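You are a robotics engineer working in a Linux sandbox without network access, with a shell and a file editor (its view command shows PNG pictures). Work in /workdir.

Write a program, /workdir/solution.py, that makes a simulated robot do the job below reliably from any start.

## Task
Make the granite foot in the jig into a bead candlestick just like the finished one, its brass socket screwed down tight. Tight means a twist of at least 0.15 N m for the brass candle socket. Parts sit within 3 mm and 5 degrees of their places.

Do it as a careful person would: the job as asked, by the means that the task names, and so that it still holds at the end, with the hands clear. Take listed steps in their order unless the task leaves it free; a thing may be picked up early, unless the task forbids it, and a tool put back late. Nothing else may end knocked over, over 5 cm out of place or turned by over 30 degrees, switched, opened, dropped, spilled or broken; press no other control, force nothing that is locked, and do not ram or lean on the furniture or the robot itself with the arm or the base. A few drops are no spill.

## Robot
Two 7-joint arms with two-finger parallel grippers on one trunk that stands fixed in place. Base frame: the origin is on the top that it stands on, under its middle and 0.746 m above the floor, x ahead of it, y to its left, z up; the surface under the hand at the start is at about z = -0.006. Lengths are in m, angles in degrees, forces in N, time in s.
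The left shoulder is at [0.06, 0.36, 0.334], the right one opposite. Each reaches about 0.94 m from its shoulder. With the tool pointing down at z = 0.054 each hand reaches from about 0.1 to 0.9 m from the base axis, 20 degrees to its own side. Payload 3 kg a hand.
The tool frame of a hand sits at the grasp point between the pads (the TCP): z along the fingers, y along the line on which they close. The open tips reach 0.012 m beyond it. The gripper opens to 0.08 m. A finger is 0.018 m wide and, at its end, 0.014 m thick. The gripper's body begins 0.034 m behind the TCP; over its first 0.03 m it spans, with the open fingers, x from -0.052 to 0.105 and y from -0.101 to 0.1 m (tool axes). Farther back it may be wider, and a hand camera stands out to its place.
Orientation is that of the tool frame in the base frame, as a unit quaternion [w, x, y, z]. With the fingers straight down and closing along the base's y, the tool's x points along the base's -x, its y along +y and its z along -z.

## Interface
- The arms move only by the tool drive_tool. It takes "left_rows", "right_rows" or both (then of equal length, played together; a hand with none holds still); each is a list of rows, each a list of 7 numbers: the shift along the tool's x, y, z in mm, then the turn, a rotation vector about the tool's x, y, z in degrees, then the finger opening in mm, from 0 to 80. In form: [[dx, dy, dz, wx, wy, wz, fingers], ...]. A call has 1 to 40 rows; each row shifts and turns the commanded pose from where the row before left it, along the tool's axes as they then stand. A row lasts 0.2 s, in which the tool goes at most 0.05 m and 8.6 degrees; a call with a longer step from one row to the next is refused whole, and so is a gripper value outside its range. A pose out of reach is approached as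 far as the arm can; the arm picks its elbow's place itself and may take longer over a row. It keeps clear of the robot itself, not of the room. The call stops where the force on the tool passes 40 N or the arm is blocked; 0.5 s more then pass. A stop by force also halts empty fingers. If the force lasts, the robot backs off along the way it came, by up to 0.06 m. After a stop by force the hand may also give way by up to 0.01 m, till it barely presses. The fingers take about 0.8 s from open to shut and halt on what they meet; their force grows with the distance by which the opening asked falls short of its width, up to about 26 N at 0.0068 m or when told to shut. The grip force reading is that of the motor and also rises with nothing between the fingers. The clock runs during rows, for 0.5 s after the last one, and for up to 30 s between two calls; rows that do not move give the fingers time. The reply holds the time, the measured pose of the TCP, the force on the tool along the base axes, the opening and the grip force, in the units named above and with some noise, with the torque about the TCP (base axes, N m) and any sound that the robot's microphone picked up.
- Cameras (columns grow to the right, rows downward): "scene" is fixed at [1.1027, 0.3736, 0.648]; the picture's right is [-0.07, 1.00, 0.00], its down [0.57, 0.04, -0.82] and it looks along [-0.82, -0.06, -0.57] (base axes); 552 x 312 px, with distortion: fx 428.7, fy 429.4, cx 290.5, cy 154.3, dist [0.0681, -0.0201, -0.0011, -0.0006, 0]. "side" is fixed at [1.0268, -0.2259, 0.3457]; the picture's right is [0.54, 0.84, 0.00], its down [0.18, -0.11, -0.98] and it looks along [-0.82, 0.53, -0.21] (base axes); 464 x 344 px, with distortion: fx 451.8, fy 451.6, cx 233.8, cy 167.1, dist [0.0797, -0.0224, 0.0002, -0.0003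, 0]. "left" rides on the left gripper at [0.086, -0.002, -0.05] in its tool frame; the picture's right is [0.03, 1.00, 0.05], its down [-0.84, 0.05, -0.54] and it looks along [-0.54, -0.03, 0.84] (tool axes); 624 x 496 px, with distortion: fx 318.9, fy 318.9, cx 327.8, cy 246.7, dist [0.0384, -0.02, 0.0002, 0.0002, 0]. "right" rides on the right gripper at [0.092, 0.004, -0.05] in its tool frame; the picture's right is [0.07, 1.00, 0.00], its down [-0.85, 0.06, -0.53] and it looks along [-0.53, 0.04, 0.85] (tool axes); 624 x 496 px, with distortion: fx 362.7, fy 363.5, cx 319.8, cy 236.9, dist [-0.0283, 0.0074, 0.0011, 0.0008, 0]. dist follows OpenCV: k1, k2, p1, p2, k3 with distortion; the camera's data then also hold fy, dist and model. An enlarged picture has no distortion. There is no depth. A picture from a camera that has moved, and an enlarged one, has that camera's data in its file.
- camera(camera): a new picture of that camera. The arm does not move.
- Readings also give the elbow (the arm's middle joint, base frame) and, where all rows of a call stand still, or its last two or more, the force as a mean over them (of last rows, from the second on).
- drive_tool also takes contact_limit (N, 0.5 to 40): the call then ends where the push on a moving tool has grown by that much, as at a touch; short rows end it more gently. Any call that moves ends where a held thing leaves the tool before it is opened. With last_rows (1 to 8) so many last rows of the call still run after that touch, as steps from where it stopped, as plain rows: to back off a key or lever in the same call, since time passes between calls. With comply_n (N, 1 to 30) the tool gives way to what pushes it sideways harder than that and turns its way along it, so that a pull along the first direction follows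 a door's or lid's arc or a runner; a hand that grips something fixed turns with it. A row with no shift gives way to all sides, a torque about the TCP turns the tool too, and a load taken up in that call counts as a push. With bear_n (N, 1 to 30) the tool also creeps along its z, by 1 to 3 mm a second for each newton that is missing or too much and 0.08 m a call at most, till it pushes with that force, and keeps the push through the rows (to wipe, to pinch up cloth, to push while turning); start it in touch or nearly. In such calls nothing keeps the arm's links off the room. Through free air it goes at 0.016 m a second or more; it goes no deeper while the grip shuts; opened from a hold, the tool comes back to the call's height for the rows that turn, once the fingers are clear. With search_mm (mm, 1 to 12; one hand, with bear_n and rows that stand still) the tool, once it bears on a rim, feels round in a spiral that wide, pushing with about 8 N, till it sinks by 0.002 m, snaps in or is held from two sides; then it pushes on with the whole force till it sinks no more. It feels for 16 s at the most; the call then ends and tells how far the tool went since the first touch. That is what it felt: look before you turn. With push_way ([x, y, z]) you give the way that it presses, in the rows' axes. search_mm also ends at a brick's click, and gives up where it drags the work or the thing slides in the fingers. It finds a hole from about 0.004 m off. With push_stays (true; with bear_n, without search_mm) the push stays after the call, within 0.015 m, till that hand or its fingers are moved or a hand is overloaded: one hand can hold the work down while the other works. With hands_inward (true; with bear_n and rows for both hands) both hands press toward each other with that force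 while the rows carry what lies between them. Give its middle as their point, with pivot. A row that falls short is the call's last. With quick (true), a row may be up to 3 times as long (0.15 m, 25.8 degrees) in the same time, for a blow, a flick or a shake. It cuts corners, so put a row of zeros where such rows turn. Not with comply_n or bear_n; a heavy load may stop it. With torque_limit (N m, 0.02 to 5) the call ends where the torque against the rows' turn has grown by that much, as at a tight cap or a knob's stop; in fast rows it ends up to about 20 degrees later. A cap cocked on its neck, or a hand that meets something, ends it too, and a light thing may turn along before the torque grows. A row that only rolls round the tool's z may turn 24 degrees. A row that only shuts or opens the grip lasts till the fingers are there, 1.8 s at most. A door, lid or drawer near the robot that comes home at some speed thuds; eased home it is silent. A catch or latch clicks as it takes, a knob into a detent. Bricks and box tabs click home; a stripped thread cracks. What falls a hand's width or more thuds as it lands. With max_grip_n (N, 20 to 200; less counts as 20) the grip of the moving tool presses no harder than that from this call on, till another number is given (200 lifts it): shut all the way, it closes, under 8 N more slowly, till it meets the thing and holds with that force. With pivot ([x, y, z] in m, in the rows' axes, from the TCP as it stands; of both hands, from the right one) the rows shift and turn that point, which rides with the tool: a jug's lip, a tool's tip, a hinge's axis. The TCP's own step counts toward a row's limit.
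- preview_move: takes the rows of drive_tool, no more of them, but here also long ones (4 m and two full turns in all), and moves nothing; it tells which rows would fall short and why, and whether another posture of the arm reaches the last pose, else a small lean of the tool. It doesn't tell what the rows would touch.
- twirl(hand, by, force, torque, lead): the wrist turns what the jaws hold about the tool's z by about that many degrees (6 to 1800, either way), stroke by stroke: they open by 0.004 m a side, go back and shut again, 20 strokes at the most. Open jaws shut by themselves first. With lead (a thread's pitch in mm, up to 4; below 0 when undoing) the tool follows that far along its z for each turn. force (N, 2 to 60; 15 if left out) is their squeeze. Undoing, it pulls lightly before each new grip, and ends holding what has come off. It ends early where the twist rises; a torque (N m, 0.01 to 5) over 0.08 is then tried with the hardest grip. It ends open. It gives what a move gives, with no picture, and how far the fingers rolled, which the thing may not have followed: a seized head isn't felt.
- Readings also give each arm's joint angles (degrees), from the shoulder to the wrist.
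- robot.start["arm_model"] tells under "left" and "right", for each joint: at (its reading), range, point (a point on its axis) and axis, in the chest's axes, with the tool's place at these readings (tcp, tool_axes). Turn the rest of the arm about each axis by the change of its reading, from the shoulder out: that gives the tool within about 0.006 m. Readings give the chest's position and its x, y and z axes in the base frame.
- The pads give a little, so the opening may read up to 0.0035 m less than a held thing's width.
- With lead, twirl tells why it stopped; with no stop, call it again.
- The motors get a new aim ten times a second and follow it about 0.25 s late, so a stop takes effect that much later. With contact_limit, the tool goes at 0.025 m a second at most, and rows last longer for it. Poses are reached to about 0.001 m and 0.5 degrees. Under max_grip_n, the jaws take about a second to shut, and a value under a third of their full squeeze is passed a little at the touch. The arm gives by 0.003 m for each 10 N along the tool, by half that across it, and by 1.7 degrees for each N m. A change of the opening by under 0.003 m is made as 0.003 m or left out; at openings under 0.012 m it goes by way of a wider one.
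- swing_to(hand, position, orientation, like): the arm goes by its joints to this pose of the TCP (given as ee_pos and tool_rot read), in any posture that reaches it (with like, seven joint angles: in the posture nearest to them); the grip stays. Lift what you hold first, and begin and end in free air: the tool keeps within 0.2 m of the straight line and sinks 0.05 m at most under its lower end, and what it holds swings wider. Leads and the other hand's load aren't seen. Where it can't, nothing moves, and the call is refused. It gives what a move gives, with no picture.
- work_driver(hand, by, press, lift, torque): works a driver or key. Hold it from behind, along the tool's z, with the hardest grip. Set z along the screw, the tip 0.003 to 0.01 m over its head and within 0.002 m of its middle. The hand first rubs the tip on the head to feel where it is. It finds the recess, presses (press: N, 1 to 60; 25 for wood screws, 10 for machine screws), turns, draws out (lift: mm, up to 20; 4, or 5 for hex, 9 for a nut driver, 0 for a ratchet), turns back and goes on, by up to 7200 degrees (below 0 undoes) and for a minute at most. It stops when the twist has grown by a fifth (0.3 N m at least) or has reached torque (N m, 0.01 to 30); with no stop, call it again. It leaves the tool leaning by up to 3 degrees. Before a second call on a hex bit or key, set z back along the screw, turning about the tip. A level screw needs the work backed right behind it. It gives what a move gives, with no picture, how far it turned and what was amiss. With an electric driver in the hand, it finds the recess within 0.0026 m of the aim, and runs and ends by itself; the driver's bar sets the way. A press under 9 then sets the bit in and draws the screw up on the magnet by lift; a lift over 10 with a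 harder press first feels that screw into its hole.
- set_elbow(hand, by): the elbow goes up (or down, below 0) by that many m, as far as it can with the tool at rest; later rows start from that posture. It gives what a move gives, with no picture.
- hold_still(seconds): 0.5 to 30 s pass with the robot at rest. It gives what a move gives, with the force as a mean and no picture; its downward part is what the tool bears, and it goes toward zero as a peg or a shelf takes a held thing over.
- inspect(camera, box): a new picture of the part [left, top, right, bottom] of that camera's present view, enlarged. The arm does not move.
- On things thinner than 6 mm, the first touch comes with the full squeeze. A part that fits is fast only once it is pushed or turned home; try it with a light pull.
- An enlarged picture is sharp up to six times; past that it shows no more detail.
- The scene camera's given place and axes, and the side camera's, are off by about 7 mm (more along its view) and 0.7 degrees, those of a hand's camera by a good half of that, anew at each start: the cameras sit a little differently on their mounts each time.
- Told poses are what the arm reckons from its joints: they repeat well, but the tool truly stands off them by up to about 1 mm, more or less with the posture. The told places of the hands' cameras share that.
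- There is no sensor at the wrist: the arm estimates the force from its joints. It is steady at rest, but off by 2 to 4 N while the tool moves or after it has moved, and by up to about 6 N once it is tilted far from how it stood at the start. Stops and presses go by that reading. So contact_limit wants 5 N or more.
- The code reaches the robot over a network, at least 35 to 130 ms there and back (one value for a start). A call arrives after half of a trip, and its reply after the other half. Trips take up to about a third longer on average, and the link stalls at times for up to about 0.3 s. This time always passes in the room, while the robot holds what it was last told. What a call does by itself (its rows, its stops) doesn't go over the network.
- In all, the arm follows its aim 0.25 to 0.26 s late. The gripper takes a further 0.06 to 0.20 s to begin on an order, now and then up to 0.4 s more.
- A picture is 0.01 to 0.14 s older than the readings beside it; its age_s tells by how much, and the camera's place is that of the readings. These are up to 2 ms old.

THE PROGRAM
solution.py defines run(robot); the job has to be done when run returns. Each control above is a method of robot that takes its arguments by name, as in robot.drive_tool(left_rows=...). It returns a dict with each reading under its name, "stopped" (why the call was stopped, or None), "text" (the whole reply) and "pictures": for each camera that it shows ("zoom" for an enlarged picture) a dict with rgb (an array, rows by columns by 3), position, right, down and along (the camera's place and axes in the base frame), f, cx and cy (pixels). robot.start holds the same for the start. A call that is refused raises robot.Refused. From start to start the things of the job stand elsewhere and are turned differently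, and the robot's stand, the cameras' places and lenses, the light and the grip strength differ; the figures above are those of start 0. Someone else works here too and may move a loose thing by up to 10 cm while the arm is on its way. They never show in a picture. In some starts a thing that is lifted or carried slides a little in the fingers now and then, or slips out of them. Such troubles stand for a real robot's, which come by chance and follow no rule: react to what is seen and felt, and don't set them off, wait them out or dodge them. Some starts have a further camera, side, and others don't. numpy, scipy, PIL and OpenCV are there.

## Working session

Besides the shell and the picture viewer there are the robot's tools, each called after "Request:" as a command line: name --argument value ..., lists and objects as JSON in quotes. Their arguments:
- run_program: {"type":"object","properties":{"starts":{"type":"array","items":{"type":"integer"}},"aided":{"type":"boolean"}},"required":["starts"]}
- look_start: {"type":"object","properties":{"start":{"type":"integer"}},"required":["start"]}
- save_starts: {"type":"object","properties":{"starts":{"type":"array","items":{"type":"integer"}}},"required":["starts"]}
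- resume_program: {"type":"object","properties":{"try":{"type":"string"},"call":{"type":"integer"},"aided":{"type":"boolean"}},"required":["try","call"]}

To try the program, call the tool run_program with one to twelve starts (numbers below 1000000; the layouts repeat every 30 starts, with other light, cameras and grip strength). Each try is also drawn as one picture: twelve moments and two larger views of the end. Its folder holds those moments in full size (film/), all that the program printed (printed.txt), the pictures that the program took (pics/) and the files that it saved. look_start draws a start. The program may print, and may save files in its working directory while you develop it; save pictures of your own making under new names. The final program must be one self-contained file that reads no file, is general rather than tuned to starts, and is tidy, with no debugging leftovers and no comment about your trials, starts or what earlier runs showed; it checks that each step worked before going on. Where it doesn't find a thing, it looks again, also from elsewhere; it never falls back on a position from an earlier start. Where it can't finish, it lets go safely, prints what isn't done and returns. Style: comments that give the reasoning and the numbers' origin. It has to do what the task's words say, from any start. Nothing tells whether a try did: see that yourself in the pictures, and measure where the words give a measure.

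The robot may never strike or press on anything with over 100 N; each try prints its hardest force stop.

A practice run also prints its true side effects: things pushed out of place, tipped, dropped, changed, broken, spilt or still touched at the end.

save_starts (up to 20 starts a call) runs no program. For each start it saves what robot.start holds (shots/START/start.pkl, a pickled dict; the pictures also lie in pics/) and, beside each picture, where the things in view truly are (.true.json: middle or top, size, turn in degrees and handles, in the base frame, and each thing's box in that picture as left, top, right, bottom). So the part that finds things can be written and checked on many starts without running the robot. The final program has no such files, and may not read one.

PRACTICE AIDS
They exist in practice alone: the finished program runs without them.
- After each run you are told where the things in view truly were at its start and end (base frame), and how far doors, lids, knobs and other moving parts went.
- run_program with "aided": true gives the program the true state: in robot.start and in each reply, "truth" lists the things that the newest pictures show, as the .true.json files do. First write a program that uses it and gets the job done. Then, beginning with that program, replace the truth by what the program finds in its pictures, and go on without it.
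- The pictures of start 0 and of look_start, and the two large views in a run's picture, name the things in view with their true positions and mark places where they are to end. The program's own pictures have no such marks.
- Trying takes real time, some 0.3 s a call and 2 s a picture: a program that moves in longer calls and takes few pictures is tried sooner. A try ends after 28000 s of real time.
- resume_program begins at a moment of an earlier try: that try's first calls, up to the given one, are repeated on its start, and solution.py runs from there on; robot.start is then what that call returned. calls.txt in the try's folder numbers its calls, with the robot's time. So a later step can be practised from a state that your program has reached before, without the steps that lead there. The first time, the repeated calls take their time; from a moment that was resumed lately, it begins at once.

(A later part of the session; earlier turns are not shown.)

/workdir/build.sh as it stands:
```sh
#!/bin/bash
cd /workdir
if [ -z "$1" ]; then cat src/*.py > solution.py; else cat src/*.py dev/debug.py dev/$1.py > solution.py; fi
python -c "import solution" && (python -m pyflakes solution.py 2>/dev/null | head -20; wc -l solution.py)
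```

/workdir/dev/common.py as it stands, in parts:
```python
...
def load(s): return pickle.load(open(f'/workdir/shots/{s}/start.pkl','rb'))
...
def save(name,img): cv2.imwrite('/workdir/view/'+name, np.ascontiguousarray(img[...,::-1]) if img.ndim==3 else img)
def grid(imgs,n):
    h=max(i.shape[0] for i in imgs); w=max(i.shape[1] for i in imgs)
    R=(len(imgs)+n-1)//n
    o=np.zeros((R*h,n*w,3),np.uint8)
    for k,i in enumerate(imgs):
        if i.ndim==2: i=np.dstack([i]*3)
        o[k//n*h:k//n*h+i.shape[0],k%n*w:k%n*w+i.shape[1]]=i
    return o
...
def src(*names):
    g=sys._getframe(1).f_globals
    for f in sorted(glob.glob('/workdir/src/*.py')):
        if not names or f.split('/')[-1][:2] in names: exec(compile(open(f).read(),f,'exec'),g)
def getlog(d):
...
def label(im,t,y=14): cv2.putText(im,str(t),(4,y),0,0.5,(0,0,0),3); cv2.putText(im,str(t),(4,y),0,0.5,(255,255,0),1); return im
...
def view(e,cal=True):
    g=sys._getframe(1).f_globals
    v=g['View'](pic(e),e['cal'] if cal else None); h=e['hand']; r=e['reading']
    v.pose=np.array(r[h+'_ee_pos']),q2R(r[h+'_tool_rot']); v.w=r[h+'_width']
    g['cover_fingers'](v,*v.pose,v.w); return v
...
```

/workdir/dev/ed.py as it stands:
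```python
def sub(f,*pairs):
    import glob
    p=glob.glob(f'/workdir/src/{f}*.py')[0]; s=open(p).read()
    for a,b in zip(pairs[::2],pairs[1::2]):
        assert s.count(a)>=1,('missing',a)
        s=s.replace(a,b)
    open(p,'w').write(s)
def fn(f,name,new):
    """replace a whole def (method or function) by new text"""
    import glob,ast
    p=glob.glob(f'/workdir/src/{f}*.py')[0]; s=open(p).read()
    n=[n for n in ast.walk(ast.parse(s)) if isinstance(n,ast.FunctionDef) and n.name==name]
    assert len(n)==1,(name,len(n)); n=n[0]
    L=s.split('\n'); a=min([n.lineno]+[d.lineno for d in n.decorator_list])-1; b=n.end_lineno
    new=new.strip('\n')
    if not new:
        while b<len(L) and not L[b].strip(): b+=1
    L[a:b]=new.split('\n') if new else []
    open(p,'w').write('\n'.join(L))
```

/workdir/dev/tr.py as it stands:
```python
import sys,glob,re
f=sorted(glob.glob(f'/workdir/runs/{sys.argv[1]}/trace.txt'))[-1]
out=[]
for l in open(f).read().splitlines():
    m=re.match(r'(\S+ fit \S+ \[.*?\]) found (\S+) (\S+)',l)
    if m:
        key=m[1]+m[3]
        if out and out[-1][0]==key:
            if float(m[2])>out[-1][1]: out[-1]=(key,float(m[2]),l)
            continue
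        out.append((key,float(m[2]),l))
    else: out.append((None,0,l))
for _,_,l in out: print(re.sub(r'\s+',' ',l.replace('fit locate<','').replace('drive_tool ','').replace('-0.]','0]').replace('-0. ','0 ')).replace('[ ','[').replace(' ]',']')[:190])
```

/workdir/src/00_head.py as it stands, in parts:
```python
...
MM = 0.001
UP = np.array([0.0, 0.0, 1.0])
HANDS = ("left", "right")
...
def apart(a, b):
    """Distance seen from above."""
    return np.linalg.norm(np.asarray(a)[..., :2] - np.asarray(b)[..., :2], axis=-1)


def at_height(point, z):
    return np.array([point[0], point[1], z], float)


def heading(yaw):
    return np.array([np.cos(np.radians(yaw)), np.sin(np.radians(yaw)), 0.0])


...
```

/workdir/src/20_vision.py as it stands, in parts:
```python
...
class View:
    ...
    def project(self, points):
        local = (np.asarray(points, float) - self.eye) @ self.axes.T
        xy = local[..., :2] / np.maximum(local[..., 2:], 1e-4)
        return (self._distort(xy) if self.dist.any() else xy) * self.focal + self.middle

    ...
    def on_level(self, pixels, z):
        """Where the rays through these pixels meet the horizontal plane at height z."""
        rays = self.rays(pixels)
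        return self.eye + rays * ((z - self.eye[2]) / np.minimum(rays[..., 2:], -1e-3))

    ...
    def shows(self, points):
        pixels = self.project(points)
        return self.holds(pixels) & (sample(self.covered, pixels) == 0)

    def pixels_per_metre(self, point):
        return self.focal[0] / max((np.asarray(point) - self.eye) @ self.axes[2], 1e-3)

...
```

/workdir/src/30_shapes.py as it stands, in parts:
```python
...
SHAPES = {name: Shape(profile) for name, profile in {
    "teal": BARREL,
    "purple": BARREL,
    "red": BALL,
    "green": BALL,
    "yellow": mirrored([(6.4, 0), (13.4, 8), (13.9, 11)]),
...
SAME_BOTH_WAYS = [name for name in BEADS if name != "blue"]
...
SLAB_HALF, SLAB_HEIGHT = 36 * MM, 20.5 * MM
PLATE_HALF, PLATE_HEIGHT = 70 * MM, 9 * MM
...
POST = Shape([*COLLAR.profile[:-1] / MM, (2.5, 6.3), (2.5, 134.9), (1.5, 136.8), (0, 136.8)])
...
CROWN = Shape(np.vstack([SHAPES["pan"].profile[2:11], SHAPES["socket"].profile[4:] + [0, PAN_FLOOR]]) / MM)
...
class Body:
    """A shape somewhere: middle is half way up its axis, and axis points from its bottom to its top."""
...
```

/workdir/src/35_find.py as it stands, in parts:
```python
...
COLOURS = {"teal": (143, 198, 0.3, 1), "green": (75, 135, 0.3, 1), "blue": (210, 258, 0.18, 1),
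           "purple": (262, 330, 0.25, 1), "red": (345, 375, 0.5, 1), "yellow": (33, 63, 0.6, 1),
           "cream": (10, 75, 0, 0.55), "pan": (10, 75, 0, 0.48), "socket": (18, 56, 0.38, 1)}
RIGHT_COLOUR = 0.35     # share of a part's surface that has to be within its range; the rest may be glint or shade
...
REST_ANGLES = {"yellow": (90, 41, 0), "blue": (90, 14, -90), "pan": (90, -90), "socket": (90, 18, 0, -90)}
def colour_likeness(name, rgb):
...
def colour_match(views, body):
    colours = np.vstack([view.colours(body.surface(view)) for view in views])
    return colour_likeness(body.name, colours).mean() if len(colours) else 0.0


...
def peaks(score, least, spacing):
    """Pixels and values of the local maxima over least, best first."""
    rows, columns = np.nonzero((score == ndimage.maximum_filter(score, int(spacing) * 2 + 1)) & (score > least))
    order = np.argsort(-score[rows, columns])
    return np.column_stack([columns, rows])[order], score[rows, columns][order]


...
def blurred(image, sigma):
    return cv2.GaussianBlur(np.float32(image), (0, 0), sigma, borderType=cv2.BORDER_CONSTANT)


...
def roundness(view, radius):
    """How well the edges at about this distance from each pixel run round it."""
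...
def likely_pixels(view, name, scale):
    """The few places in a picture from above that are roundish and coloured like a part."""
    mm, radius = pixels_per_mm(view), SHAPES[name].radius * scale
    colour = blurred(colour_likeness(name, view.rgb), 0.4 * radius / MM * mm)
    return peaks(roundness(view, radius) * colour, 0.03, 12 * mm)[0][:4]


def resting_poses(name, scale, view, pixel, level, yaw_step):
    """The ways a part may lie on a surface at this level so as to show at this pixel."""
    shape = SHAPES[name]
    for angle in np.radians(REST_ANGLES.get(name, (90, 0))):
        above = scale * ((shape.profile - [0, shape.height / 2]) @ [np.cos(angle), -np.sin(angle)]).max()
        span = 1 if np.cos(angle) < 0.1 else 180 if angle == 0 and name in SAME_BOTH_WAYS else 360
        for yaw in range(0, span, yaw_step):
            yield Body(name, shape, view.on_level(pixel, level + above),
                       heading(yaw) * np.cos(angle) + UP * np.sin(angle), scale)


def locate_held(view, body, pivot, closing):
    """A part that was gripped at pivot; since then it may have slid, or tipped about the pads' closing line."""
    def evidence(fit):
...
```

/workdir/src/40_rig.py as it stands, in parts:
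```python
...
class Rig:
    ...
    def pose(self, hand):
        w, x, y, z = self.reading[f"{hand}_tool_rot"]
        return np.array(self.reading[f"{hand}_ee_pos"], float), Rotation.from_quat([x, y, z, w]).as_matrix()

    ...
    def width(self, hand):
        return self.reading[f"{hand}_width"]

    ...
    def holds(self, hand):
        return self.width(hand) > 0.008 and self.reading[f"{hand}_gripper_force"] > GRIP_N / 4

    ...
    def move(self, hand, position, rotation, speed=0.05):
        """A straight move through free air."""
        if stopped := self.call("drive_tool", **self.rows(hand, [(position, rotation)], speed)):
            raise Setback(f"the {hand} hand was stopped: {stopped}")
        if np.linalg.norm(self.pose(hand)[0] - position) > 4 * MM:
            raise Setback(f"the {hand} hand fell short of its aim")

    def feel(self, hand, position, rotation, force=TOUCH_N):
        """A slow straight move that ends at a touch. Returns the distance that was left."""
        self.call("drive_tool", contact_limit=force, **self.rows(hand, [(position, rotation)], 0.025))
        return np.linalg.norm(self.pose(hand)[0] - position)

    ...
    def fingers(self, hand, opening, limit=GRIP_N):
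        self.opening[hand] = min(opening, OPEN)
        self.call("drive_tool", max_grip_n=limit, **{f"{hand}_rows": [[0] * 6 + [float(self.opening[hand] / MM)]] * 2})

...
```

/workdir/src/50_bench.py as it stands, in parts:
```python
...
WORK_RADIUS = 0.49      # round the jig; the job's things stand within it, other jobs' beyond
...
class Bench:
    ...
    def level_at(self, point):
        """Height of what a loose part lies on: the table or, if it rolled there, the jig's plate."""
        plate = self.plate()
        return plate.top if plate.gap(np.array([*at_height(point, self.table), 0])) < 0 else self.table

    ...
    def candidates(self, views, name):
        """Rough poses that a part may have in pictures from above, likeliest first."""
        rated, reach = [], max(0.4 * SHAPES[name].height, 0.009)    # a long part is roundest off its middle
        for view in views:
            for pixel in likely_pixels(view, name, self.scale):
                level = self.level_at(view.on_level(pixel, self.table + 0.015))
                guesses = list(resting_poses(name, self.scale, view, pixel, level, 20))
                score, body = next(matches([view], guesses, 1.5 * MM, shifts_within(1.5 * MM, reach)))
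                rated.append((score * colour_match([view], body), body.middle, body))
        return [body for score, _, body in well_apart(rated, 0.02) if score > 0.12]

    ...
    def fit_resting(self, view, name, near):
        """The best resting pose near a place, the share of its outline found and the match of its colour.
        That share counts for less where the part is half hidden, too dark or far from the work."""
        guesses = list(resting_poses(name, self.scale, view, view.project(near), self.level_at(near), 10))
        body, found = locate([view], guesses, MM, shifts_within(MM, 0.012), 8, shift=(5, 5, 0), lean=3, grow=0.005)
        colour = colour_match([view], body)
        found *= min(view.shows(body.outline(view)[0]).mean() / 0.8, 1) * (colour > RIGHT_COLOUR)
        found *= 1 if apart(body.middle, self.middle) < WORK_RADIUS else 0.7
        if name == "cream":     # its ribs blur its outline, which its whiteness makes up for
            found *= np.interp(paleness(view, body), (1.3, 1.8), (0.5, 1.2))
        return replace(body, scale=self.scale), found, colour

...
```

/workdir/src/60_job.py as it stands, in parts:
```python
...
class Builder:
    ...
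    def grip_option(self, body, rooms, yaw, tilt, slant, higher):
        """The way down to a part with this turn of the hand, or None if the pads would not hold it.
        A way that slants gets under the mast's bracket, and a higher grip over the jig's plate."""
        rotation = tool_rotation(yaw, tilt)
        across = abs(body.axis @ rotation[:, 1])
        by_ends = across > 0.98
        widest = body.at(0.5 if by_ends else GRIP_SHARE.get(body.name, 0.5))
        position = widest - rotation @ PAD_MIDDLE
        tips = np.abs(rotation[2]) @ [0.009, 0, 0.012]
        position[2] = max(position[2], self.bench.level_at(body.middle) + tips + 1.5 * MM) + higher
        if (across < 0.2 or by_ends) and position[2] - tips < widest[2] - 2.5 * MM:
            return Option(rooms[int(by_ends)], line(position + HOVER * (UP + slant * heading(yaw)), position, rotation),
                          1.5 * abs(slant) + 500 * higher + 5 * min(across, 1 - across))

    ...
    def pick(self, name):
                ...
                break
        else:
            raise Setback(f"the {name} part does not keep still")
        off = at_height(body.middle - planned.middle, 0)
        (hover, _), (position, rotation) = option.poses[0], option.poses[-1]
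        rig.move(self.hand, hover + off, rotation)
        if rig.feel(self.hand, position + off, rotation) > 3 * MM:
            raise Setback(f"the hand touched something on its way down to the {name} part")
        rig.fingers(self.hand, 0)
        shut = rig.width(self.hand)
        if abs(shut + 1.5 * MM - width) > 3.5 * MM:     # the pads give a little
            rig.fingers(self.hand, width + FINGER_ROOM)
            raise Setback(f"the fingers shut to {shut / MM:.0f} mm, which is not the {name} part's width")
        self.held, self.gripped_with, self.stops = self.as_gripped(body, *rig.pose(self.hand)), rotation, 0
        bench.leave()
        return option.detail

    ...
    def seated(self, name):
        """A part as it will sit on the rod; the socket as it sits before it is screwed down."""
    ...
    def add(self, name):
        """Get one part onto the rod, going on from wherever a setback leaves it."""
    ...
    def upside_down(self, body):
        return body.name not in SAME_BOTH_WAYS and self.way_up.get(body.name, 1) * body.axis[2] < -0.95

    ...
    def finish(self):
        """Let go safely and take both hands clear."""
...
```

Request:
run_program --starts '[71,72,73,80,85,86,87,88,89,90,91,92]' --aided true

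```text
start 71: the program ran to its end; ended at 786 s after 428 calls; force stops 0; side effects: none; picture: runs/034_start71/film.png
truly, at the start (base frame, m): teal clay bead middle [0.089, -0.067, 0.006], turned 65.0 degrees; cream clay bead middle [0.061, 0.064, 0.003], turned -180.0 degrees; red clay bead middle [0.04, -0.088, 0.008], turned 62.0 degrees; yellow clay bead middle [0.361, -0.195, 0.004], turned -118.0 degrees; blue clay bead middle [0.215, 0.095, 0.004], turned 171.0 degrees; enamel drip pan middle [0.251, 0.234, -0.001], turned -153.0 degrees; brass candle socket middle [0.446, 0.039, 0.007], turned -125.0 degrees; finished candlestick middle [0.543, 0.061, 0.089], turned -79.0 degrees; sample sign middle [0.395, 0.247, 0.013], turned -61.0 degrees
truly, at the end (base frame, m): teal clay bead middle [0.223, 0.001, 0.041], turned 15.0 degrees; cream clay bead middle [0.223, 0.001, 0.064], turned 178.0 degrees; red clay bead middle [0.223, 0.001, 0.089], turned 51.0 degrees; yellow clay bead middle [0.223, 0.001, 0.114], turned 174.0 degrees; blue clay bead middle [0.223, 0.001, 0.137], turned 147.0 degrees; enamel drip pan middle [0.223, 0.001, 0.153], turned 3.0 degrees; brass candle socket middle [0.223, 0.001, 0.169], turned 88.0 degrees
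The candlestick is built and its socket is tight.
real 1637 cpu 170 785/168

start 72: the program ran to its end; ended at 793 s after 414 calls; force stops 0; side effects: none; picture: runs/034_start72/film.png
truly, at the start (base frame, m): teal clay bead middle [0.341, 0.046, 0.007], turned -133.0 degrees; cream clay bead middle [0.202, 0.344, 0.004], turned 139.0 degrees; red clay bead middle [0.312, 0.238, 0.009], turned -95.0 degrees; yellow clay bead middle [0.325, 0.379, 0.005], turned 146.0 degrees; blue clay bead middle [0.252, 0.015, 0.005], turned -168.0 degrees; enamel drip pan middle [0.482, 0.29, 0.0], turned -2.0 degrees; brass candle socket middle [0.352, 0.139, 0.009], turned 47.0 degrees; purple clay bead middle [0.442, 0.404, 0.007], turned -100.0 degrees; finished candlestick middle [0.468, 0.04, 0.094], turned -109.0 degrees; green clay bead middle [0.267, 0.338, 0.009], turned -107.0 degrees; sample sign middle [0.534, 0.234, 0.012], turned -150.0 degrees; granite foot middle [0.193, 0.175, 0.082], turned -134.0 degrees
truly, at the end (base frame, m): teal clay bead middle [0.194, 0.176, 0.043], turned -67.0 degrees; cream clay bead middle [0.194, 0.175, 0.066], turned 157.0 degrees; red clay bead middle [0.194, 0.176, 0.091], turned -87.0 degrees; yellow clay bead middle [0.193, 0.175, 0.117], turned 104.0 degrees; blue clay bead middle [0.193, 0.175, 0.139], turned -171.0 degrees; enamel drip pan middle [0.194, 0.175, 0.156], turned -131.0 degrees; brass candle socket middle [0.193, 0.175, 0.172], turned -64.0 degrees
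The candlestick is built and its socket is tight.
real 1653 cpu 142 792/137

start 73: the program ran to its end; ended at 966 s after 498 calls; force stops 0; side effects: none; picture: runs/034_start73/film.png
truly, at the start (base frame, m): teal clay bead middle [0.202, 0.092, 0.011], turned -74.0 degrees; cream clay bead middle [0.128, -0.123, 0.008], turned -26.0 degrees; red clay bead middle [0.392, 0.088, 0.012], turned 13.0 degrees; yellow clay bead middle [0.082, 0.068, 0.009], turned -143.0 degrees; blue clay bead middle [0.082, 0.158, 0.009], turned -18.0 degrees; enamel drip pan middle [0.188, -0.276, 0.004], turned -72.0 degrees; brass candle socket middle [0.241, -0.138, 0.012], turned -133.0 degrees; purple clay bead middle [0.374, -0.253, 0.011], turned -166.0 degrees; green clay bead middle [0.338, -0.093, 0.012], turned 178.0 degrees
truly, at the end (base frame, m): teal clay bead middle [0.178, -0.043, 0.044], turned -150.0 degrees; cream clay bead middle [0.178, -0.043, 0.066], turned -49.0 degrees; red clay bead middle [0.179, -0.043, 0.089], turned -4.0 degrees; yellow clay bead middle [0.178, -0.043, 0.113], turned -132.0 degrees; blue clay bead middle [0.178, -0.044, 0.134], turned 38.0 degrees; enamel drip pan middle [0.178, -0.044, 0.149], turned -86.0 degrees; brass candle socket middle [0.178, -0.043, 0.165], turned 25.0 degrees
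Setback: the teal part is no longer where it was seen.
The pan part slipped out of the fingers.
The pan part slipped out of the fingers.
The candlestick is built and its socket is tight.
real 1767 cpu 199 966/171

start 80: the program ran to its end; ended at 931 s after 477 calls; force stops 0; side effects: none; picture: runs/034_start80/film.png
truly, at the start (base frame, m): teal clay bead middle [0.368, 0.123, 0.004], turned 103.0 degrees; cream clay bead middle [0.328, -0.12, 0.001], turned -61.0 degrees; red clay bead middle [0.201, -0.161, 0.006], turned -37.0 degrees; yellow clay bead middle [0.403, 0.057, 0.002], turned 47.0 degrees; blue clay bead middle [0.282, 0.206, 0.002], turned 173.0 degrees; enamel drip pan middle [0.428, -0.033, -0.003], turned 124.0 degrees; brass candle socket middle [0.478, -0.154, 0.006], turned -135.0 degrees; sample sign middle [0.549, 0.155, 0.01], turned -26.0 degrees; finished candlestick middle [0.561, -0.022, 0.078], turned -90.0 degrees; purple clay bead middle [0.301, 0.29, 0.004], turned -64.0 degrees; green clay bead middle [0.267, 0.14, 0.006], turned -141.0 degrees; swift leaflet middle [0.562, 0.634, 0.128], turned 174.0 degrees; granite foot middle [0.281, -0.013, 0.077], turned -92.0 degrees
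truly, at the end (base frame, m): teal clay bead middle [0.281, -0.012, 0.039], turned 28.0 degrees; cream clay bead middle [0.281, -0.013, 0.061], turned -36.0 degrees; red clay bead middle [0.281, -0.013, 0.085], turned 8.0 degrees; yellow clay bead middle [0.281, -0.013, 0.11], turned 61.0 degrees; blue clay bead middle [0.281, -0.013, 0.131], turned -169.0 degrees; enamel drip pan middle [0.281, -0.014, 0.147], turned 160.0 degrees; brass candle socket middle [0.281, -0.013, 0.163], turned 154.0 degrees
Setback: not every bead of the candlestick is clear.
The red part slipped out of the fingers.
The red part slipped out of the fingers.
Setback: the socket part stopped -2.1 mm past the rod's tip.
Setback: the socket part stopped 0.7 mm past the rod's tip.
Setback: the socket part stopped 0.7 mm past the rod's tip.
The candlestick is built and its socket is tight.
real 1932 cpu 187 931/173

start 85: the program ran to its end; ended at 897 s after 456 calls; force stops 0; side effects: none; picture: runs/034_start85/film.png
truly, at the start (base frame, m): teal clay bead middle [0.345, -0.012, 0.01], turned -130.0 degrees; cream clay bead middle [0.075, -0.202, 0.007], turned 3.0 degrees; red clay bead middle [0.272, 0.184, 0.012], turned 179.0 degrees; yellow clay bead middle [0.054, -0.064, 0.008], turned 119.0 degrees; blue clay bead middle [0.286, 0.114, 0.008], turned -159.0 degrees; enamel drip pan middle [0.269, -0.195, 0.002], turned -71.0 degrees; brass candle socket middle [0.164, -0.243, 0.012], turned 137.0 degrees; letter e block middle [0.628, 0.324, 0.007], turned 52.0 degrees; letter y block middle [0.564, 0.363, 0.007], turned 59.0 degrees; letter d block middle [0.704, 0.321, 0.008], turned 88.0 degrees; letter h block middle [0.63, 0.434, 0.007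], turned 56.0 degrees; letter o block middle [0.523, 0.43, 0.007], turned 50.0 degrees; letter s block middle [0.571, 0.479, 0.009], turned 44.0 degrees; letter a block middle [0.687, 0.472, 0.008], turned 55.0 degrees; letter d block middle [0.62, 0.55, 0.008], turned -102.0 degrees; letter d block middle [0.531, 0.555, 0.008], turned 58.0 degrees
truly, at the end (base frame, m): teal clay bead middle [0.2, -0.034, 0.047], turned -120.0 degrees; cream clay bead middle [0.201, -0.033, 0.072], turned 24.0 degrees; red clay bead middle [0.201, -0.034, 0.098], turned 53.0 degrees; yellow clay bead middle [0.201, -0.033, 0.125], turned 134.0 degrees; blue clay bead middle [0.201, -0.033, 0.149], turned -155.0 degrees; enamel drip pan middle [0.201, -0.034, 0.166], turned -107.0 degrees; brass candle socket middle [0.201, -0.034, 0.183], turned -67.0 degrees
Setback: the red part is no longer where it was seen.
The candlestick is built and its socket is tight.
real 1731 cpu 191 897/153

start 86: the program ran to its end; ended at 776 s after 400 calls; force stops 0; side effects: none; picture: runs/034_start86/film.png
truly, at the start (base frame, m): teal clay bead middle [0.126, -0.032, 0.003], turned -39.0 degrees; cream clay bead middle [0.343, -0.124, 0.0], turned -27.0 degrees; red clay bead middle [0.362, -0.196, 0.004], turned 113.0 degrees; yellow clay bead middle [0.3, 0.16, 0.001], turned 142.0 degrees; blue clay bead middle [0.339, 0.117, 0.001], turned 145.0 degrees; enamel drip pan middle [0.086, 0.107, -0.005], turned -152.0 degrees; brass candle socket middle [0.156, -0.117, 0.004], turned 60.0 degrees; finished candlestick middle [0.428, -0.009, 0.081], turned -97.0 degrees; sample sign middle [0.544, 0.224, 0.009], turned -45.0 degrees; letter o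 block middle [0.375, -0.571, 0.001], turned -82.0 degrees; letter y block middle [0.299, -0.562, 0.001], turned -91.0 degrees; green clay bead middle [0.249, 0.135, 0.004], turned -45.0 degrees; letter d block middle [0.473, -0.633, 0.002], turned -76.0 degrees; granite foot middle [0.281, -0.007, 0.076], turned -91.0 degrees; letter e block middle [0.21, -0.537, 0.001], turned -63.0 degrees; letter h block middle [0.315, -0.632, 0.001], turned -76.0 degrees
truly, at the end (base frame, m): teal clay bead middle [0.28, -0.007, 0.038], turned 27.0 degrees; cream clay bead middle [0.281, -0.007, 0.06], turned 10.0 degrees; red clay bead middle [0.28, -0.007, 0.084], turned 22.0 degrees; yellow clay bead middle [0.281, -0.007, 0.11], turned 131.0 degrees; blue clay bead middle [0.281, -0.006, 0.131], turned 139.0 degrees; enamel drip pan middle [0.281, -0.007, 0.148], turned -124.0 degrees; brass candle socket middle [0.281, -0.007, 0.164], turned 59.0 degrees
The candlestick is built and its socket is tight.
real 1570 cpu 142 776/136

start 87: the program ran to its end; ended at 789 s after 406 calls; force stops 0; side effects: none; picture: runs/034_start87/film.png
truly, at the start (base frame, m): teal clay bead middle [0.448, -0.07, 0.012], turned -125.0 degrees; cream clay bead middle [0.106, -0.232, 0.009], turned -37.0 degrees; red clay bead middle [0.242, -0.252, 0.014], turned 179.0 degrees; yellow clay bead middle [0.19, -0.268, 0.01], turned -19.0 degrees; blue clay bead middle [0.557, -0.192, 0.01], turned 153.0 degrees; enamel drip pan middle [0.466, -0.374, 0.005], turned -162.0 degrees; brass candle socket middle [0.26, -0.105, 0.014], turned -28.0 degrees; finished candlestick middle [0.251, -0.433, 0.098], turned 161.0 degrees; sample sign middle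 [0.449, -0.522, 0.018], turned 113.0 degrees; granite foot middle [0.358, -0.179, 0.083], turned 142.0 degrees; green clay bead middle [0.484, -0.284, 0.014], turned 162.0 degrees; purple clay bead middle [0.629, -0.304, 0.012], turned 113.0 degrees
truly, at the end (base frame, m): teal clay bead middle [0.358, -0.179, 0.046], turned -174.0 degrees; cream clay bead middle [0.358, -0.179, 0.068], turned -72.0 degrees; red clay bead middle [0.358, -0.179, 0.091], turned 132.0 degrees; yellow clay bead middle [0.358, -0.179, 0.115], turned -35.0 degrees; blue clay bead middle [0.358, -0.179, 0.137], turned 84.0 degrees; enamel drip pan middle [0.358, -0.179, 0.152], turned -176.0 degrees; brass candle socket middle [0.358, -0.179, 0.168], turned 51.0 degrees
Setback: the red part has tipped in the fingers.
Setback: the hand touched something on its way down to the yellow part.
The candlestick is built and its socket is tight.
real 1645 cpu 166 788/149

start 88: the program ran to its end; ended at 686 s after 391 calls; force stops 0; side effects: none; picture: runs/034_start88/film.png
truly, at the start (base frame, m): teal clay bead middle [0.662, -0.22, 0.003], turned -86.0 degrees; cream clay bead middle [0.23, -0.224, 0.0], turned 73.0 degrees; red clay bead middle [0.451, -0.103, 0.005], turned -113.0 degrees; yellow clay bead middle [0.344, -0.167, 0.001], turned -78.0 degrees; blue clay bead middle [0.279, -0.322, 0.001], turned 32.0 degrees; enamel drip pan middle [0.502, -0.42, -0.004], turned -151.0 degrees; brass candle socket middle [0.574, -0.064, 0.004], turned -148.0 degrees; finished candlestick middle [0.232, -0.438, 0.09], turned 151.0 degrees; granite foot middle [0.424, -0.243, 0.075], turned 140.0 degrees; green clay bead middle [0.583, -0.33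, 0.005], turned 172.0 degrees; sample sign middle [0.457, -0.624, 0.008], turned 139.0 degrees; purple clay bead middle [0.639, -0.395, 0.003], turned 104.0 degrees
truly, at the end (base frame, m): teal clay bead middle [0.424, -0.243, 0.037], turned -155.0 degrees; cream clay bead middle [0.424, -0.243, 0.059], turned 96.0 degrees; red clay bead middle [0.424, -0.244, 0.083], turned -118.0 degrees; yellow clay bead middle [0.424, -0.243, 0.108], turned -128.0 degrees; blue clay bead middle [0.423, -0.244, 0.129], turned 48.0 degrees; enamel drip pan middle [0.424, -0.243, 0.145], turned -124.0 degrees; brass candle socket middle [0.424, -0.243, 0.161], turned -125.0 degrees
Setback: the red part is no longer where it was seen.
The candlestick is built and its socket is tight.
real 1523 cpu 163 685/160

start 89: the program ran to its end; ended at 891 s after 438 calls; force stops 0; side effects: none; picture: runs/034_start89/film.png
truly, at the start (base frame, m): teal clay bead middle [0.438, 0.063, 0.005], turned -47.0 degrees; cream clay bead middle [0.124, -0.002, 0.003], turned 90.0 degrees; red clay bead middle [0.154, 0.221, 0.007], turned 134.0 degrees; yellow clay bead middle [0.286, 0.191, 0.003], turned 72.0 degrees; blue clay bead middle [0.404, 0.023, 0.003], turned 75.0 degrees; enamel drip pan middle [0.338, -0.157, -0.002], turned 19.0 degrees; brass candle socket middle [0.143, -0.129, 0.007], turned 169.0 degrees; letter y block middle [0.674, 0.393, 0.004], turned 62.0 degrees; letter o block middle [0.593, 0.479, 0.005], turned 47.0 degrees; letter e block middle [0.752, 0.352, 0.004], turned 31.0 degrees
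truly, at the end (base frame, m): teal clay bead middle [0.251, 0.03, 0.039], turned -39.0 degrees; cream clay bead middle [0.251, 0.031, 0.061], turned 93.0 degrees; red clay bead middle [0.251, 0.031, 0.085], turned -166.0 degrees; yellow clay bead middle [0.25, 0.031, 0.11], turned 62.0 degrees; blue clay bead middle [0.251, 0.031, 0.131], turned 91.0 degrees; enamel drip pan middle [0.251, 0.031, 0.147], turned 34.0 degrees; brass candle socket middle [0.251, 0.031, 0.162], turned -160.0 degrees
Setback: the cream part does not keep still.
The candlestick is built and its socket is tight.
real 1783 cpu 174 890/149

start 90: the program ran to its end; ended at 978 s after 522 calls; force stops 0; side effects: none; picture: runs/034_start90/film.png
truly, at the start (base frame, m): teal clay bead middle [0.192, 0.188, 0.008], turned 170.0 degrees; cream clay bead middle [0.317, 0.585, 0.004], turned 0.0 degrees; red clay bead middle [0.42, 0.464, 0.009], turned 79.0 degrees; yellow clay bead middle [0.409, 0.684, 0.006], turned 34.0 degrees; blue clay bead middle [0.455, 0.231, 0.006], turned 123.0 degrees; enamel drip pan middle [0.39, 0.615, 0.0], turned 54.0 degrees; brass candle socket middle [0.376, 0.386, 0.009], turned 82.0 degrees; granite foot middle [0.29, 0.421, 0.082], turned -91.0 degrees; finished candlestick middle [0.55, 0.485, 0.085], turned -102.0 degrees; green clay bead middle [0.22, 0.556, 0.009], turned -110.0 degrees; purple clay bead middle [0.253, 0.708, 0.008], turned -86.0 degrees; sample sign middle [0.559, 0.644, 0.015], turned -76.0 degrees; letter o block middle [0.383, -0.135, 0.006], turned -86.0 degrees
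truly, at the end (base frame, m): teal clay bead middle [0.291, 0.421, 0.043], turned -173.0 degrees; cream clay bead middle [0.291, 0.421, 0.066], turned -61.0 degrees; red clay bead middle [0.29, 0.421, 0.09], turned -16.0 degrees; yellow clay bead middle [0.29, 0.421, 0.116], turned 28.0 degrees; blue clay bead middle [0.291, 0.421, 0.138], turned 149.0 degrees; enamel drip pan middle [0.291, 0.421, 0.155], turned 39.0 degrees; brass candle socket middle [0.29, 0.421, 0.171], turned 101.0 degrees
Setback: the socket part stopped 9.5 mm past the rod's tip.
Setback: the socket part stopped 7.4 mm past the rod's tip.
Setback: could not get into place to put the socket part on the rod: no posture is clear.
Setback: could not get into place to put the socket part on the rod: no posture is clear.
Setback: could not get into place to put the socket part on the rod: no posture is clear.
The candlestick is built and its socket is tight.
real 2017 cpu 165 978/155

start 91: the program ran to its end; ended at 675 s after 645 calls; force stops 0; side effects: none; picture: runs/034_start91/film.png
truly, at the start (base frame, m): teal clay bead middle [0.391, 0.459, 0.007], turned -63.0 degrees; cream clay bead middle [0.493, 0.277, 0.004], turned 41.0 degrees; red clay bead middle [0.372, 0.29, 0.008], turned 174.0 degrees; yellow clay bead middle [0.342, 0.749, 0.005], turned -111.0 degrees; blue clay bead middle [0.299, 0.208, 0.005], turned 7.0 degrees; enamel drip pan middle [0.426, 0.592, 0.0], turned -23.0 degrees; brass candle socket middle [0.197, 0.288, 0.008], turned -73.0 degrees; finished candlestick middle [0.585, 0.478, 0.081], turned -68.0 degrees; sample sign middle [0.515, 0.658, 0.014], turned -128.0 degrees; letter o block middle [0.403, -0.139, 0.016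], turned -78.0 degrees; granite foot middle [0.268, 0.405, 0.078], turned -92.0 degrees; letter s block middle [0.362, -0.23, 0.017], turned -97.0 degrees
truly, at the end (base frame, m): teal clay bead middle [0.269, 0.405, 0.04], turned -89.0 degrees; cream clay bead middle [0.269, 0.405, 0.062], turned 27.0 degrees; red clay bead middle [0.269, 0.404, 0.086], turned -180.0 degrees; yellow clay bead middle [0.269, 0.404, 0.11], turned -71.0 degrees; blue clay bead middle [0.269, 0.404, 0.132], turned 49.0 degrees; enamel drip pan middle [0.42, 0.549, 0.0], turned 10.0 degrees; brass candle socket middle [0.197, 0.288, 0.008], turned -73.0 degrees
The pan part slipped out of the fingers.
Setback: did not find the pan part.
Setback: did not find the pan part.
Stopped because the pan part could not be put on. Not done: pan, socket and its tightening, final check.
real 1348 cpu 202 674/415

start 92: the program ran to its end; ended at 867 s after 432 calls; force stops 0; side effects: none; picture: runs/034_start92/film.png
truly, at the start (base frame, m): teal clay bead middle [0.12, -0.167, 0.013], turned 72.0 degrees; cream clay bead middle [0.111, 0.001, 0.01], turned -92.0 degrees; red clay bead middle [0.123, -0.056, 0.015], turned 139.0 degrees; yellow clay bead middle [0.327, -0.139, 0.011], turned 143.0 degrees; blue clay bead middle [0.155, 0.147, 0.011], turned -7.0 degrees; enamel drip pan middle [0.378, 0.129, 0.005], turned 158.0 degrees; brass candle socket middle [0.209, -0.098, 0.015], turned 51.0 degrees; green clay bead middle [0.411, -0.01, 0.015], turned 139.0 degrees; swift leaflet middle [0.505, -0.595, 0.122], turned 50.0 degrees; purple clay bead middle [0.423, -0.12, 0.013], turned -165.0 degrees; sample sign middle [0.224, -0.366, 0.019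], turned 132.0 degrees
truly, at the end (base frame, m): teal clay bead middle [0.219, 0.027, 0.05], turned 18.0 degrees; cream clay bead middle [0.218, 0.026, 0.074], turned -85.0 degrees; red clay bead middle [0.219, 0.026, 0.099], turned 140.0 degrees; yellow clay bead middle [0.219, 0.026, 0.126], turned 105.0 degrees; blue clay bead middle [0.219, 0.026, 0.149], turned -28.0 degrees; enamel drip pan middle [0.219, 0.026, 0.166], turned 138.0 degrees; brass candle socket middle [0.219, 0.027, 0.183], turned 108.0 degrees
The candlestick is built and its socket is tight.
real 1700 cpu 152 867/147
```

```bash
cd /workdir/dev && cat > t.py <<'E'
from common import *
src()
D=getlog('034_start91'); L=D['log']; ims=[]
print(L[-1]['truth']['pan']); p=np.array(L[-1]['truth']['pan']['centre'])
for i,e in enumerate(L):
    if 'pan' in e['truth'] and apart(e['truth']['pan']['centre'],p)<0.003:
        v=view(e); px=v.project(p)
        if v.holds(px,30) and v.shows(p):
            r=0.06*v.pixels_per_metre(p); M=np.array([[100/r,0,100-px[0]*100/r],[0,100/r,100-px[1]*100/r]])
            ims.append(label(cv2.warpAffine(v.rgb,M,(200,200)),i))
save('log.png',grid(ims[:8],4))
E
python t.py
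```

```text
{'name': 'enamel drip pan', 'centre': [0.42, 0.549, 0.0], 'size': [0.054, 0.054, 0.011], 'yaw': 10.0, 'tilt': 180, 'foot_top_z': [-0.006, 0.005]}Traceback (most recent call last):
  File "/workdir/dev/t.py", line 8, in <module>
    if v.holds(px,30) and v.shows(p):
                          ~~~~~~~^^^
  File "/workdir/src/20_vision.py", line 61, in shows
    return self.holds(pixels) & (sample(self.covered, pixels) == 0)
                                 ~~~~~~^^^^^^^^^^^^^^^^^^^^^^
  File "/workdir/src/20_vision.py", line 91, in sample
    return values.reshape(-1, *image.shape[2:])[:len(flat)].reshape(*pixels.shape[:-1], *image.shape[2:])
           ~~~~~~~~~~~~~~~~~~~~~~~~~~~~~~~~~~~~~~~~~~~~~~~~~~~~~~~~^^^^^^^^^^^^^^^^^^^^^^^^^^^^^^^^^^^^^^
TypeError: reshape() takes exactly 1 argument (0 given)
```

View /workdir/view/log.png

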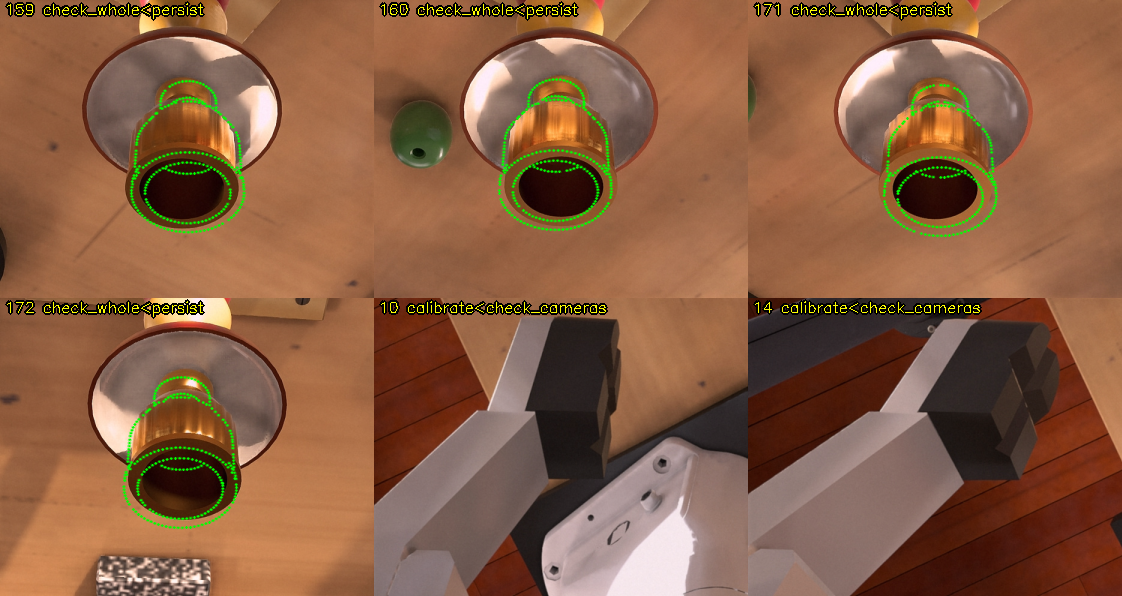

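```bash
cd /workdir/dev && sed -i 's/v.shows(p):/v.shows(p[None])[0]:/' t.py && python t.py >/dev/null && python tr.py 034_start91 2>/dev/null | sed -n '/added blue/,$p' | grep "pan\|thud" | head -12 | cut -c1-150
```

```text
389/131 fit_resting [130] found 0.93 pan at [425.9 591.1 0.1] axis [0 0.01 1.] s 0.963 err [-0.1 -0.9 0.1]
389/131 colour pan 1.00
402/131 went grip the pan part left cost 1.7 tilt 48 True [-10. 14. -13. 149. -108. 38. -20.] gap 27.9 
403/132 fit_resting [131] found 0.88 pan at [425.9 591.6 0.1] axis [0 0.01 1.] s 0.957 err [-0.1 -0.4 0.1]
403/132 colour pan 1.00
416/137 fit_resting [136] found 0.03 pan at [419.8 601.4 0.1] axis [-0.01 -0.01 -1.] s 0.954 err [-0.2 52.4 0.1]
416/137 colour pan 0.08
416/138 fit_resting [137] found 0.07 pan at [141.3 289.9 0.1] axis [0.01 0.01 1.] s 0.949 err [-278.7 -259.1 0.1]
416/138 colour pan 0.95
416/139 fit_resting [138] found 0.06 pan at [136.1 426.6 0.1] axis [0.04 -0.02 1.] s 0.952 err [-283.9 -122.4 0.1]
416/139 colour pan 0.86
420/144 fit_resting [143] found 0.03 pan at [437.3 593.9 0.1] axis [-0.02 0.01 1.] s 0.953 err [17.3 44.9 0.1]
```

View /workdir/view/log.png

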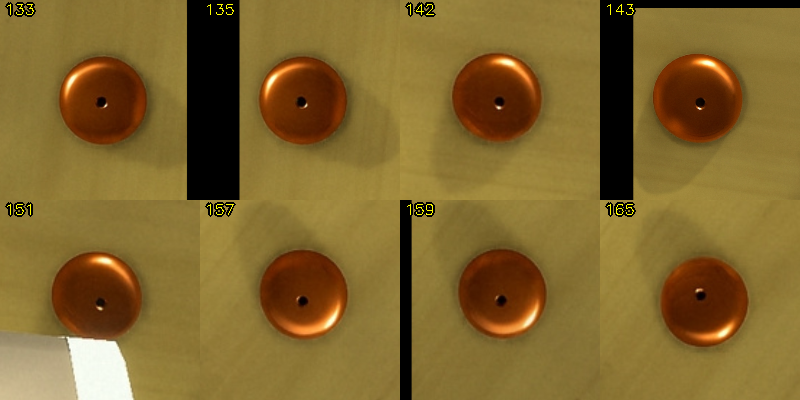

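```bash
cd /workdir/dev && cat > e.py <<'E'
from ed import *
sub('35','''"pan": (10, 75, 0, 0.48), "socket": (18, 56, 0.38, 1)}''','''"pan": (10, 75, 0, 0.48), "socket": (18, 56, 0.38, 1),
           "pan's underside": (-5, 32, 0.45, 1)}''',
'''    return colour_likeness(body.name, colours).mean() if len(colours) else 0.0''',
'''    name = "pan's underside" if body.name == "pan" and body.axis[2] < 0 else body.name
    return colour_likeness(name, colours).mean() if len(colours) else 0.0''',
'''    colour = blurred(colour_likeness(name, view.rgb), 0.4 * radius / MM * mm)
    return peaks(roundness(view, radius) * colour, 0.03, 12 * mm)[0][:4]''',
'''    colour = np.max([colour_likeness(side, view.rgb) for side in COLOURS if side.startswith(name)], 0)
    return peaks(roundness(view, radius) * blurred(colour, 0.4 * radius / MM * mm), 0.03, 12 * mm)[0][:4]''')
fn('35','resting_poses','''
def resting_poses(name, scale, view, pixel, level, yaw_step):
    """The ways a part may lie on a surface at this level so as to show at this pixel."""
    shape, bodies = SHAPES[name], []
    for angle in np.radians(REST_ANGLES.get(name, (90, 0))):
        above = scale * ((shape.profile - [0, shape.height / 2]) @ [np.cos(angle), -np.sin(angle)]).max()
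        span = 1 if np.cos(angle) < 0.1 else 180 if angle == 0 and name in SAME_BOTH_WAYS else 360
        axes = [heading(yaw) * np.cos(angle) + UP * np.sin(angle) for yaw in range(0, span, yaw_step)]
        bodies += [Body(name, shape, view.on_level(pixel, level + above), axis, scale) for axis in axes]
    if name == "pan":       # its two sides have much the same outline, but one is white and one is copper
        return [max(bodies, key=lambda body: colour_match([view], body))]
    return bodies
''')
sub('50','list(resting_poses(name, self.scale, view, pixel, level, 20))','resting_poses(name, self.scale, view, pixel, level, 20)',
'list(resting_poses(name, self.scale, view, view.project(near), self.level_at(near), 10))','resting_poses(name, self.scale, view, view.project(near), self.level_at(near), 10)')
sub('60','''        position[2] = max(position[2], self.bench.level_at(body.middle) + tips + 1.5 * MM) + higher
        if (across < 0.2 or by_ends) and position[2] - tips < widest[2] - 2.5 * MM:
''','''        level = self.bench.level_at(body.middle)
        position[2] = max(position[2], level + tips + 1.5 * MM) + higher
        if (across < 0.2 or by_ends) and position[2] - tips < max(widest[2] - 2.5 * MM, level + 2 * MM):
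''','''        rig.fingers(self.hand, 0)
        shut =''','''        if name == "pan" and self.upside_down(body):    # its rim is on the table, so the tips have to go right down
            rig.feel(self.hand, position + off - 8 * MM * UP, rotation)
            rig.move(self.hand, rig.pose(self.hand)[0] + 0.5 * MM * UP, rotation)
        rig.fingers(self.hand, 0)
        shut =''')
E
PYTHONPATH=. python e.py; cat full.py; cat > resume.py <<'E'
exec(open('/workdir/dev/full.py').read())
def _run(robot):
    import re
    cfg=eval(open('/workdir/dev/resume.cfg').read())
    D=pickle.load(open(f"/workdir/runs/{cfg['run']}/log.pkl",'rb')); L=D['log']; T=L[-1]['truth']
    B=Builder(robot); b=B.bench
    for e in L:
        if e['err'] is not None: B.rig.mount_error[e['hand']]=e['err']
    l=[l for l in open(f"/workdir/runs/{cfg['run']}/trace.txt") if 'foot scale' in l][0].split()
    sc=b.scale=float(l[3]); b.table=float(l[5]); b.jig_yaw=float(l[7])
    b.post=Body('post',POST,at_height(T['foot']['centre'],b.table+(SLAB_HEIGHT+PLATE_HEIGHT+POST.height/2)*sc),UP,sc)
    S=T['sample']; b.sample=Body('sample',CROWN,at_height(S['centre'],S['foot_top_z'][1]-0.02),UP,1)
    b.middle,b.patches=b.post.middle,[(b.post.middle,WORK_RADIUS)]
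    for h in HANDS: B.rig.opening[h]=B.rig.width(h)
    for n in cfg['stack']: b.stack.append(B.seated(n))
    try: exec(cfg['do'],{**globals(),**locals()})
    except Exception: traceback.print_exc()
    B.finish()
E
grep -n "" ../runs/034_start91/calls.txt | awk -F'[ :]' '{print}' | sed -n '1,2p' | cut -c1-150; grep -n " 41[0-9]\.\| 41[0-9] " ../runs/034_start91/calls.txt | cut -c1-110 | head -12
```

```text
after(Bench,'measure_foot',lambda r,s:tr('foot scale %.3f table %.4f yaw %d'%(s.scale,s.table,s.jig_yaw),NOWTR.get('foot')))
after(Bench,'read_candlestick',lambda r,s,*a:tr('sample',[b.name+'+-'[int(b.axis[2]<0)] for b in r]))
after(Bench,'scan',lambda r,s,*a:tr('scan','%.2f'%r[0]))
after(Bench,'clutter_in',lambda r,s,*a:tr('clutter',len(r)))
after(Builder,'add',lambda r,s,n:tr('== added',n))
after(globals(),'colour_match',lambda r,v,b:callers(1,3) in ('scan','candidates','confirm') or tr('   colour',b.name,'%.2f'%r))
_run=run
def run(robot):
    t0=time.time()
    try: _run(spy(robot))
    except Exception: traceback.print_exc()
    dump(); print('real',round(time.time()-t0),'cpu',round(time.process_time()),now())
STEPS=12
TW=[]
after(Rig,'twist',lambda r,s,h:TW.append(r))
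after(Builder,'swing_socket',lambda r,s,*a:tr('twist %.2f'%(TW[-2]-TW[-1])))
1:1 0.1 s camera
2:2 0.1 s camera
279:279 410.1 s drive_tool
280:280 412.7 s drive_tool
281:281 414.1 s drive_tool
282:282 416.6 s swing_to
283:283 416.6 s inspect
284:284 416.7 s inspect
285:285 416.7 s inspect
286:286 416.8 s inspect
287:287 417.2 s inspect
288:288 417.5 s inspect
289:289 417.9 s inspect
```

```bash
cd /workdir && sed -i '1d' dev/resume.py && cat dev/full.py dev/resume.py > dev/res.py && cat > dev/resume.cfg <<'E'
dict(run='034_start91',stack='teal cream red yellow blue'.split(),do="B.add('pan')")
E
./build.sh res
```

```text
2244 solution.py
```

Request:
resume_program --try "034_start91" --call 282 --aided true

```text
start 91: the program ran to its end; ended at 795 s after 282 calls; force stops 1, the hardest at 40 N; side effects: none; picture: runs/035_start91/film.png
truly, at the start (base frame, m): teal clay bead middle [0.391, 0.459, 0.007], turned -63.0 degrees; cream clay bead middle [0.493, 0.277, 0.004], turned 41.0 degrees; red clay bead middle [0.372, 0.29, 0.008], turned 174.0 degrees; yellow clay bead middle [0.342, 0.749, 0.005], turned -111.0 degrees; blue clay bead middle [0.299, 0.208, 0.005], turned 7.0 degrees; enamel drip pan middle [0.426, 0.592, 0.0], turned -23.0 degrees; brass candle socket middle [0.197, 0.288, 0.008], turned -73.0 degrees; finished candlestick middle [0.585, 0.478, 0.081], turned -68.0 degrees; sample sign middle [0.515, 0.658, 0.014], turned -128.0 degrees; letter o block middle [0.403, -0.139, 0.016], turned -78.0 degrees; granite foot middle [0.268, 0.405, 0.078], turned -92.0 degrees; letter s block middle [0.362, -0.23, 0.017], turned -97.0 degrees
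truly, at the end (base frame, m): teal clay bead middle [0.269, 0.405, 0.04], turned -89.0 degrees; cream clay bead middle [0.269, 0.405, 0.062], turned 27.0 degrees; red clay bead middle [0.269, 0.404, 0.086], turned -180.0 degrees; yellow clay bead middle [0.269, 0.404, 0.11], turned -71.0 degrees; blue clay bead middle [0.269, 0.404, 0.132], turned 49.0 degrees; enamel drip pan middle [0.487, 0.528, 0.0], turned 11.0 degrees; brass candle socket middle [0.197, 0.288, 0.008], turned -73.0 degrees
The pan part slipped out of the fingers.
The pan part slipped out of the fingers.
Setback: the fingers shut to 0 mm, which is not the pan part's width.
The pan part slipped out of the fingers.
The pan part slipped out of the fingers.
The pan part slipped out of the fingers.
Setback: the fingers shut to 0 mm, which is not the pan part's width.
The pan part slipped out of the fingers.
Setback: the fingers shut to 0 mm, which is not the pan part's width.
The pan part slipped out of the fingers.
The pan part slipped out of the fingers.
The pan part slipped out of the fingers.
Traceback (most recent call last):
  File "solution.py", line 2242, in _run
    try: exec(cfg['do'],{**globals(),**locals()})
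         ~~~~^^^^^^^^^^^^^^^^^^^^^^^^^^^^^^^^^^^^
  File "<string>", line 1, in <module>
  File "solution.py", line 2173, in wrapped
    r=old(*a,**k)
  File "solution.py", line 2014, in add
    raise GivenUp(f"the {name} part could not be put on")
<run_path>.GivenUp: the pan part could not be put on
real 400 cpu 86 794/103
```

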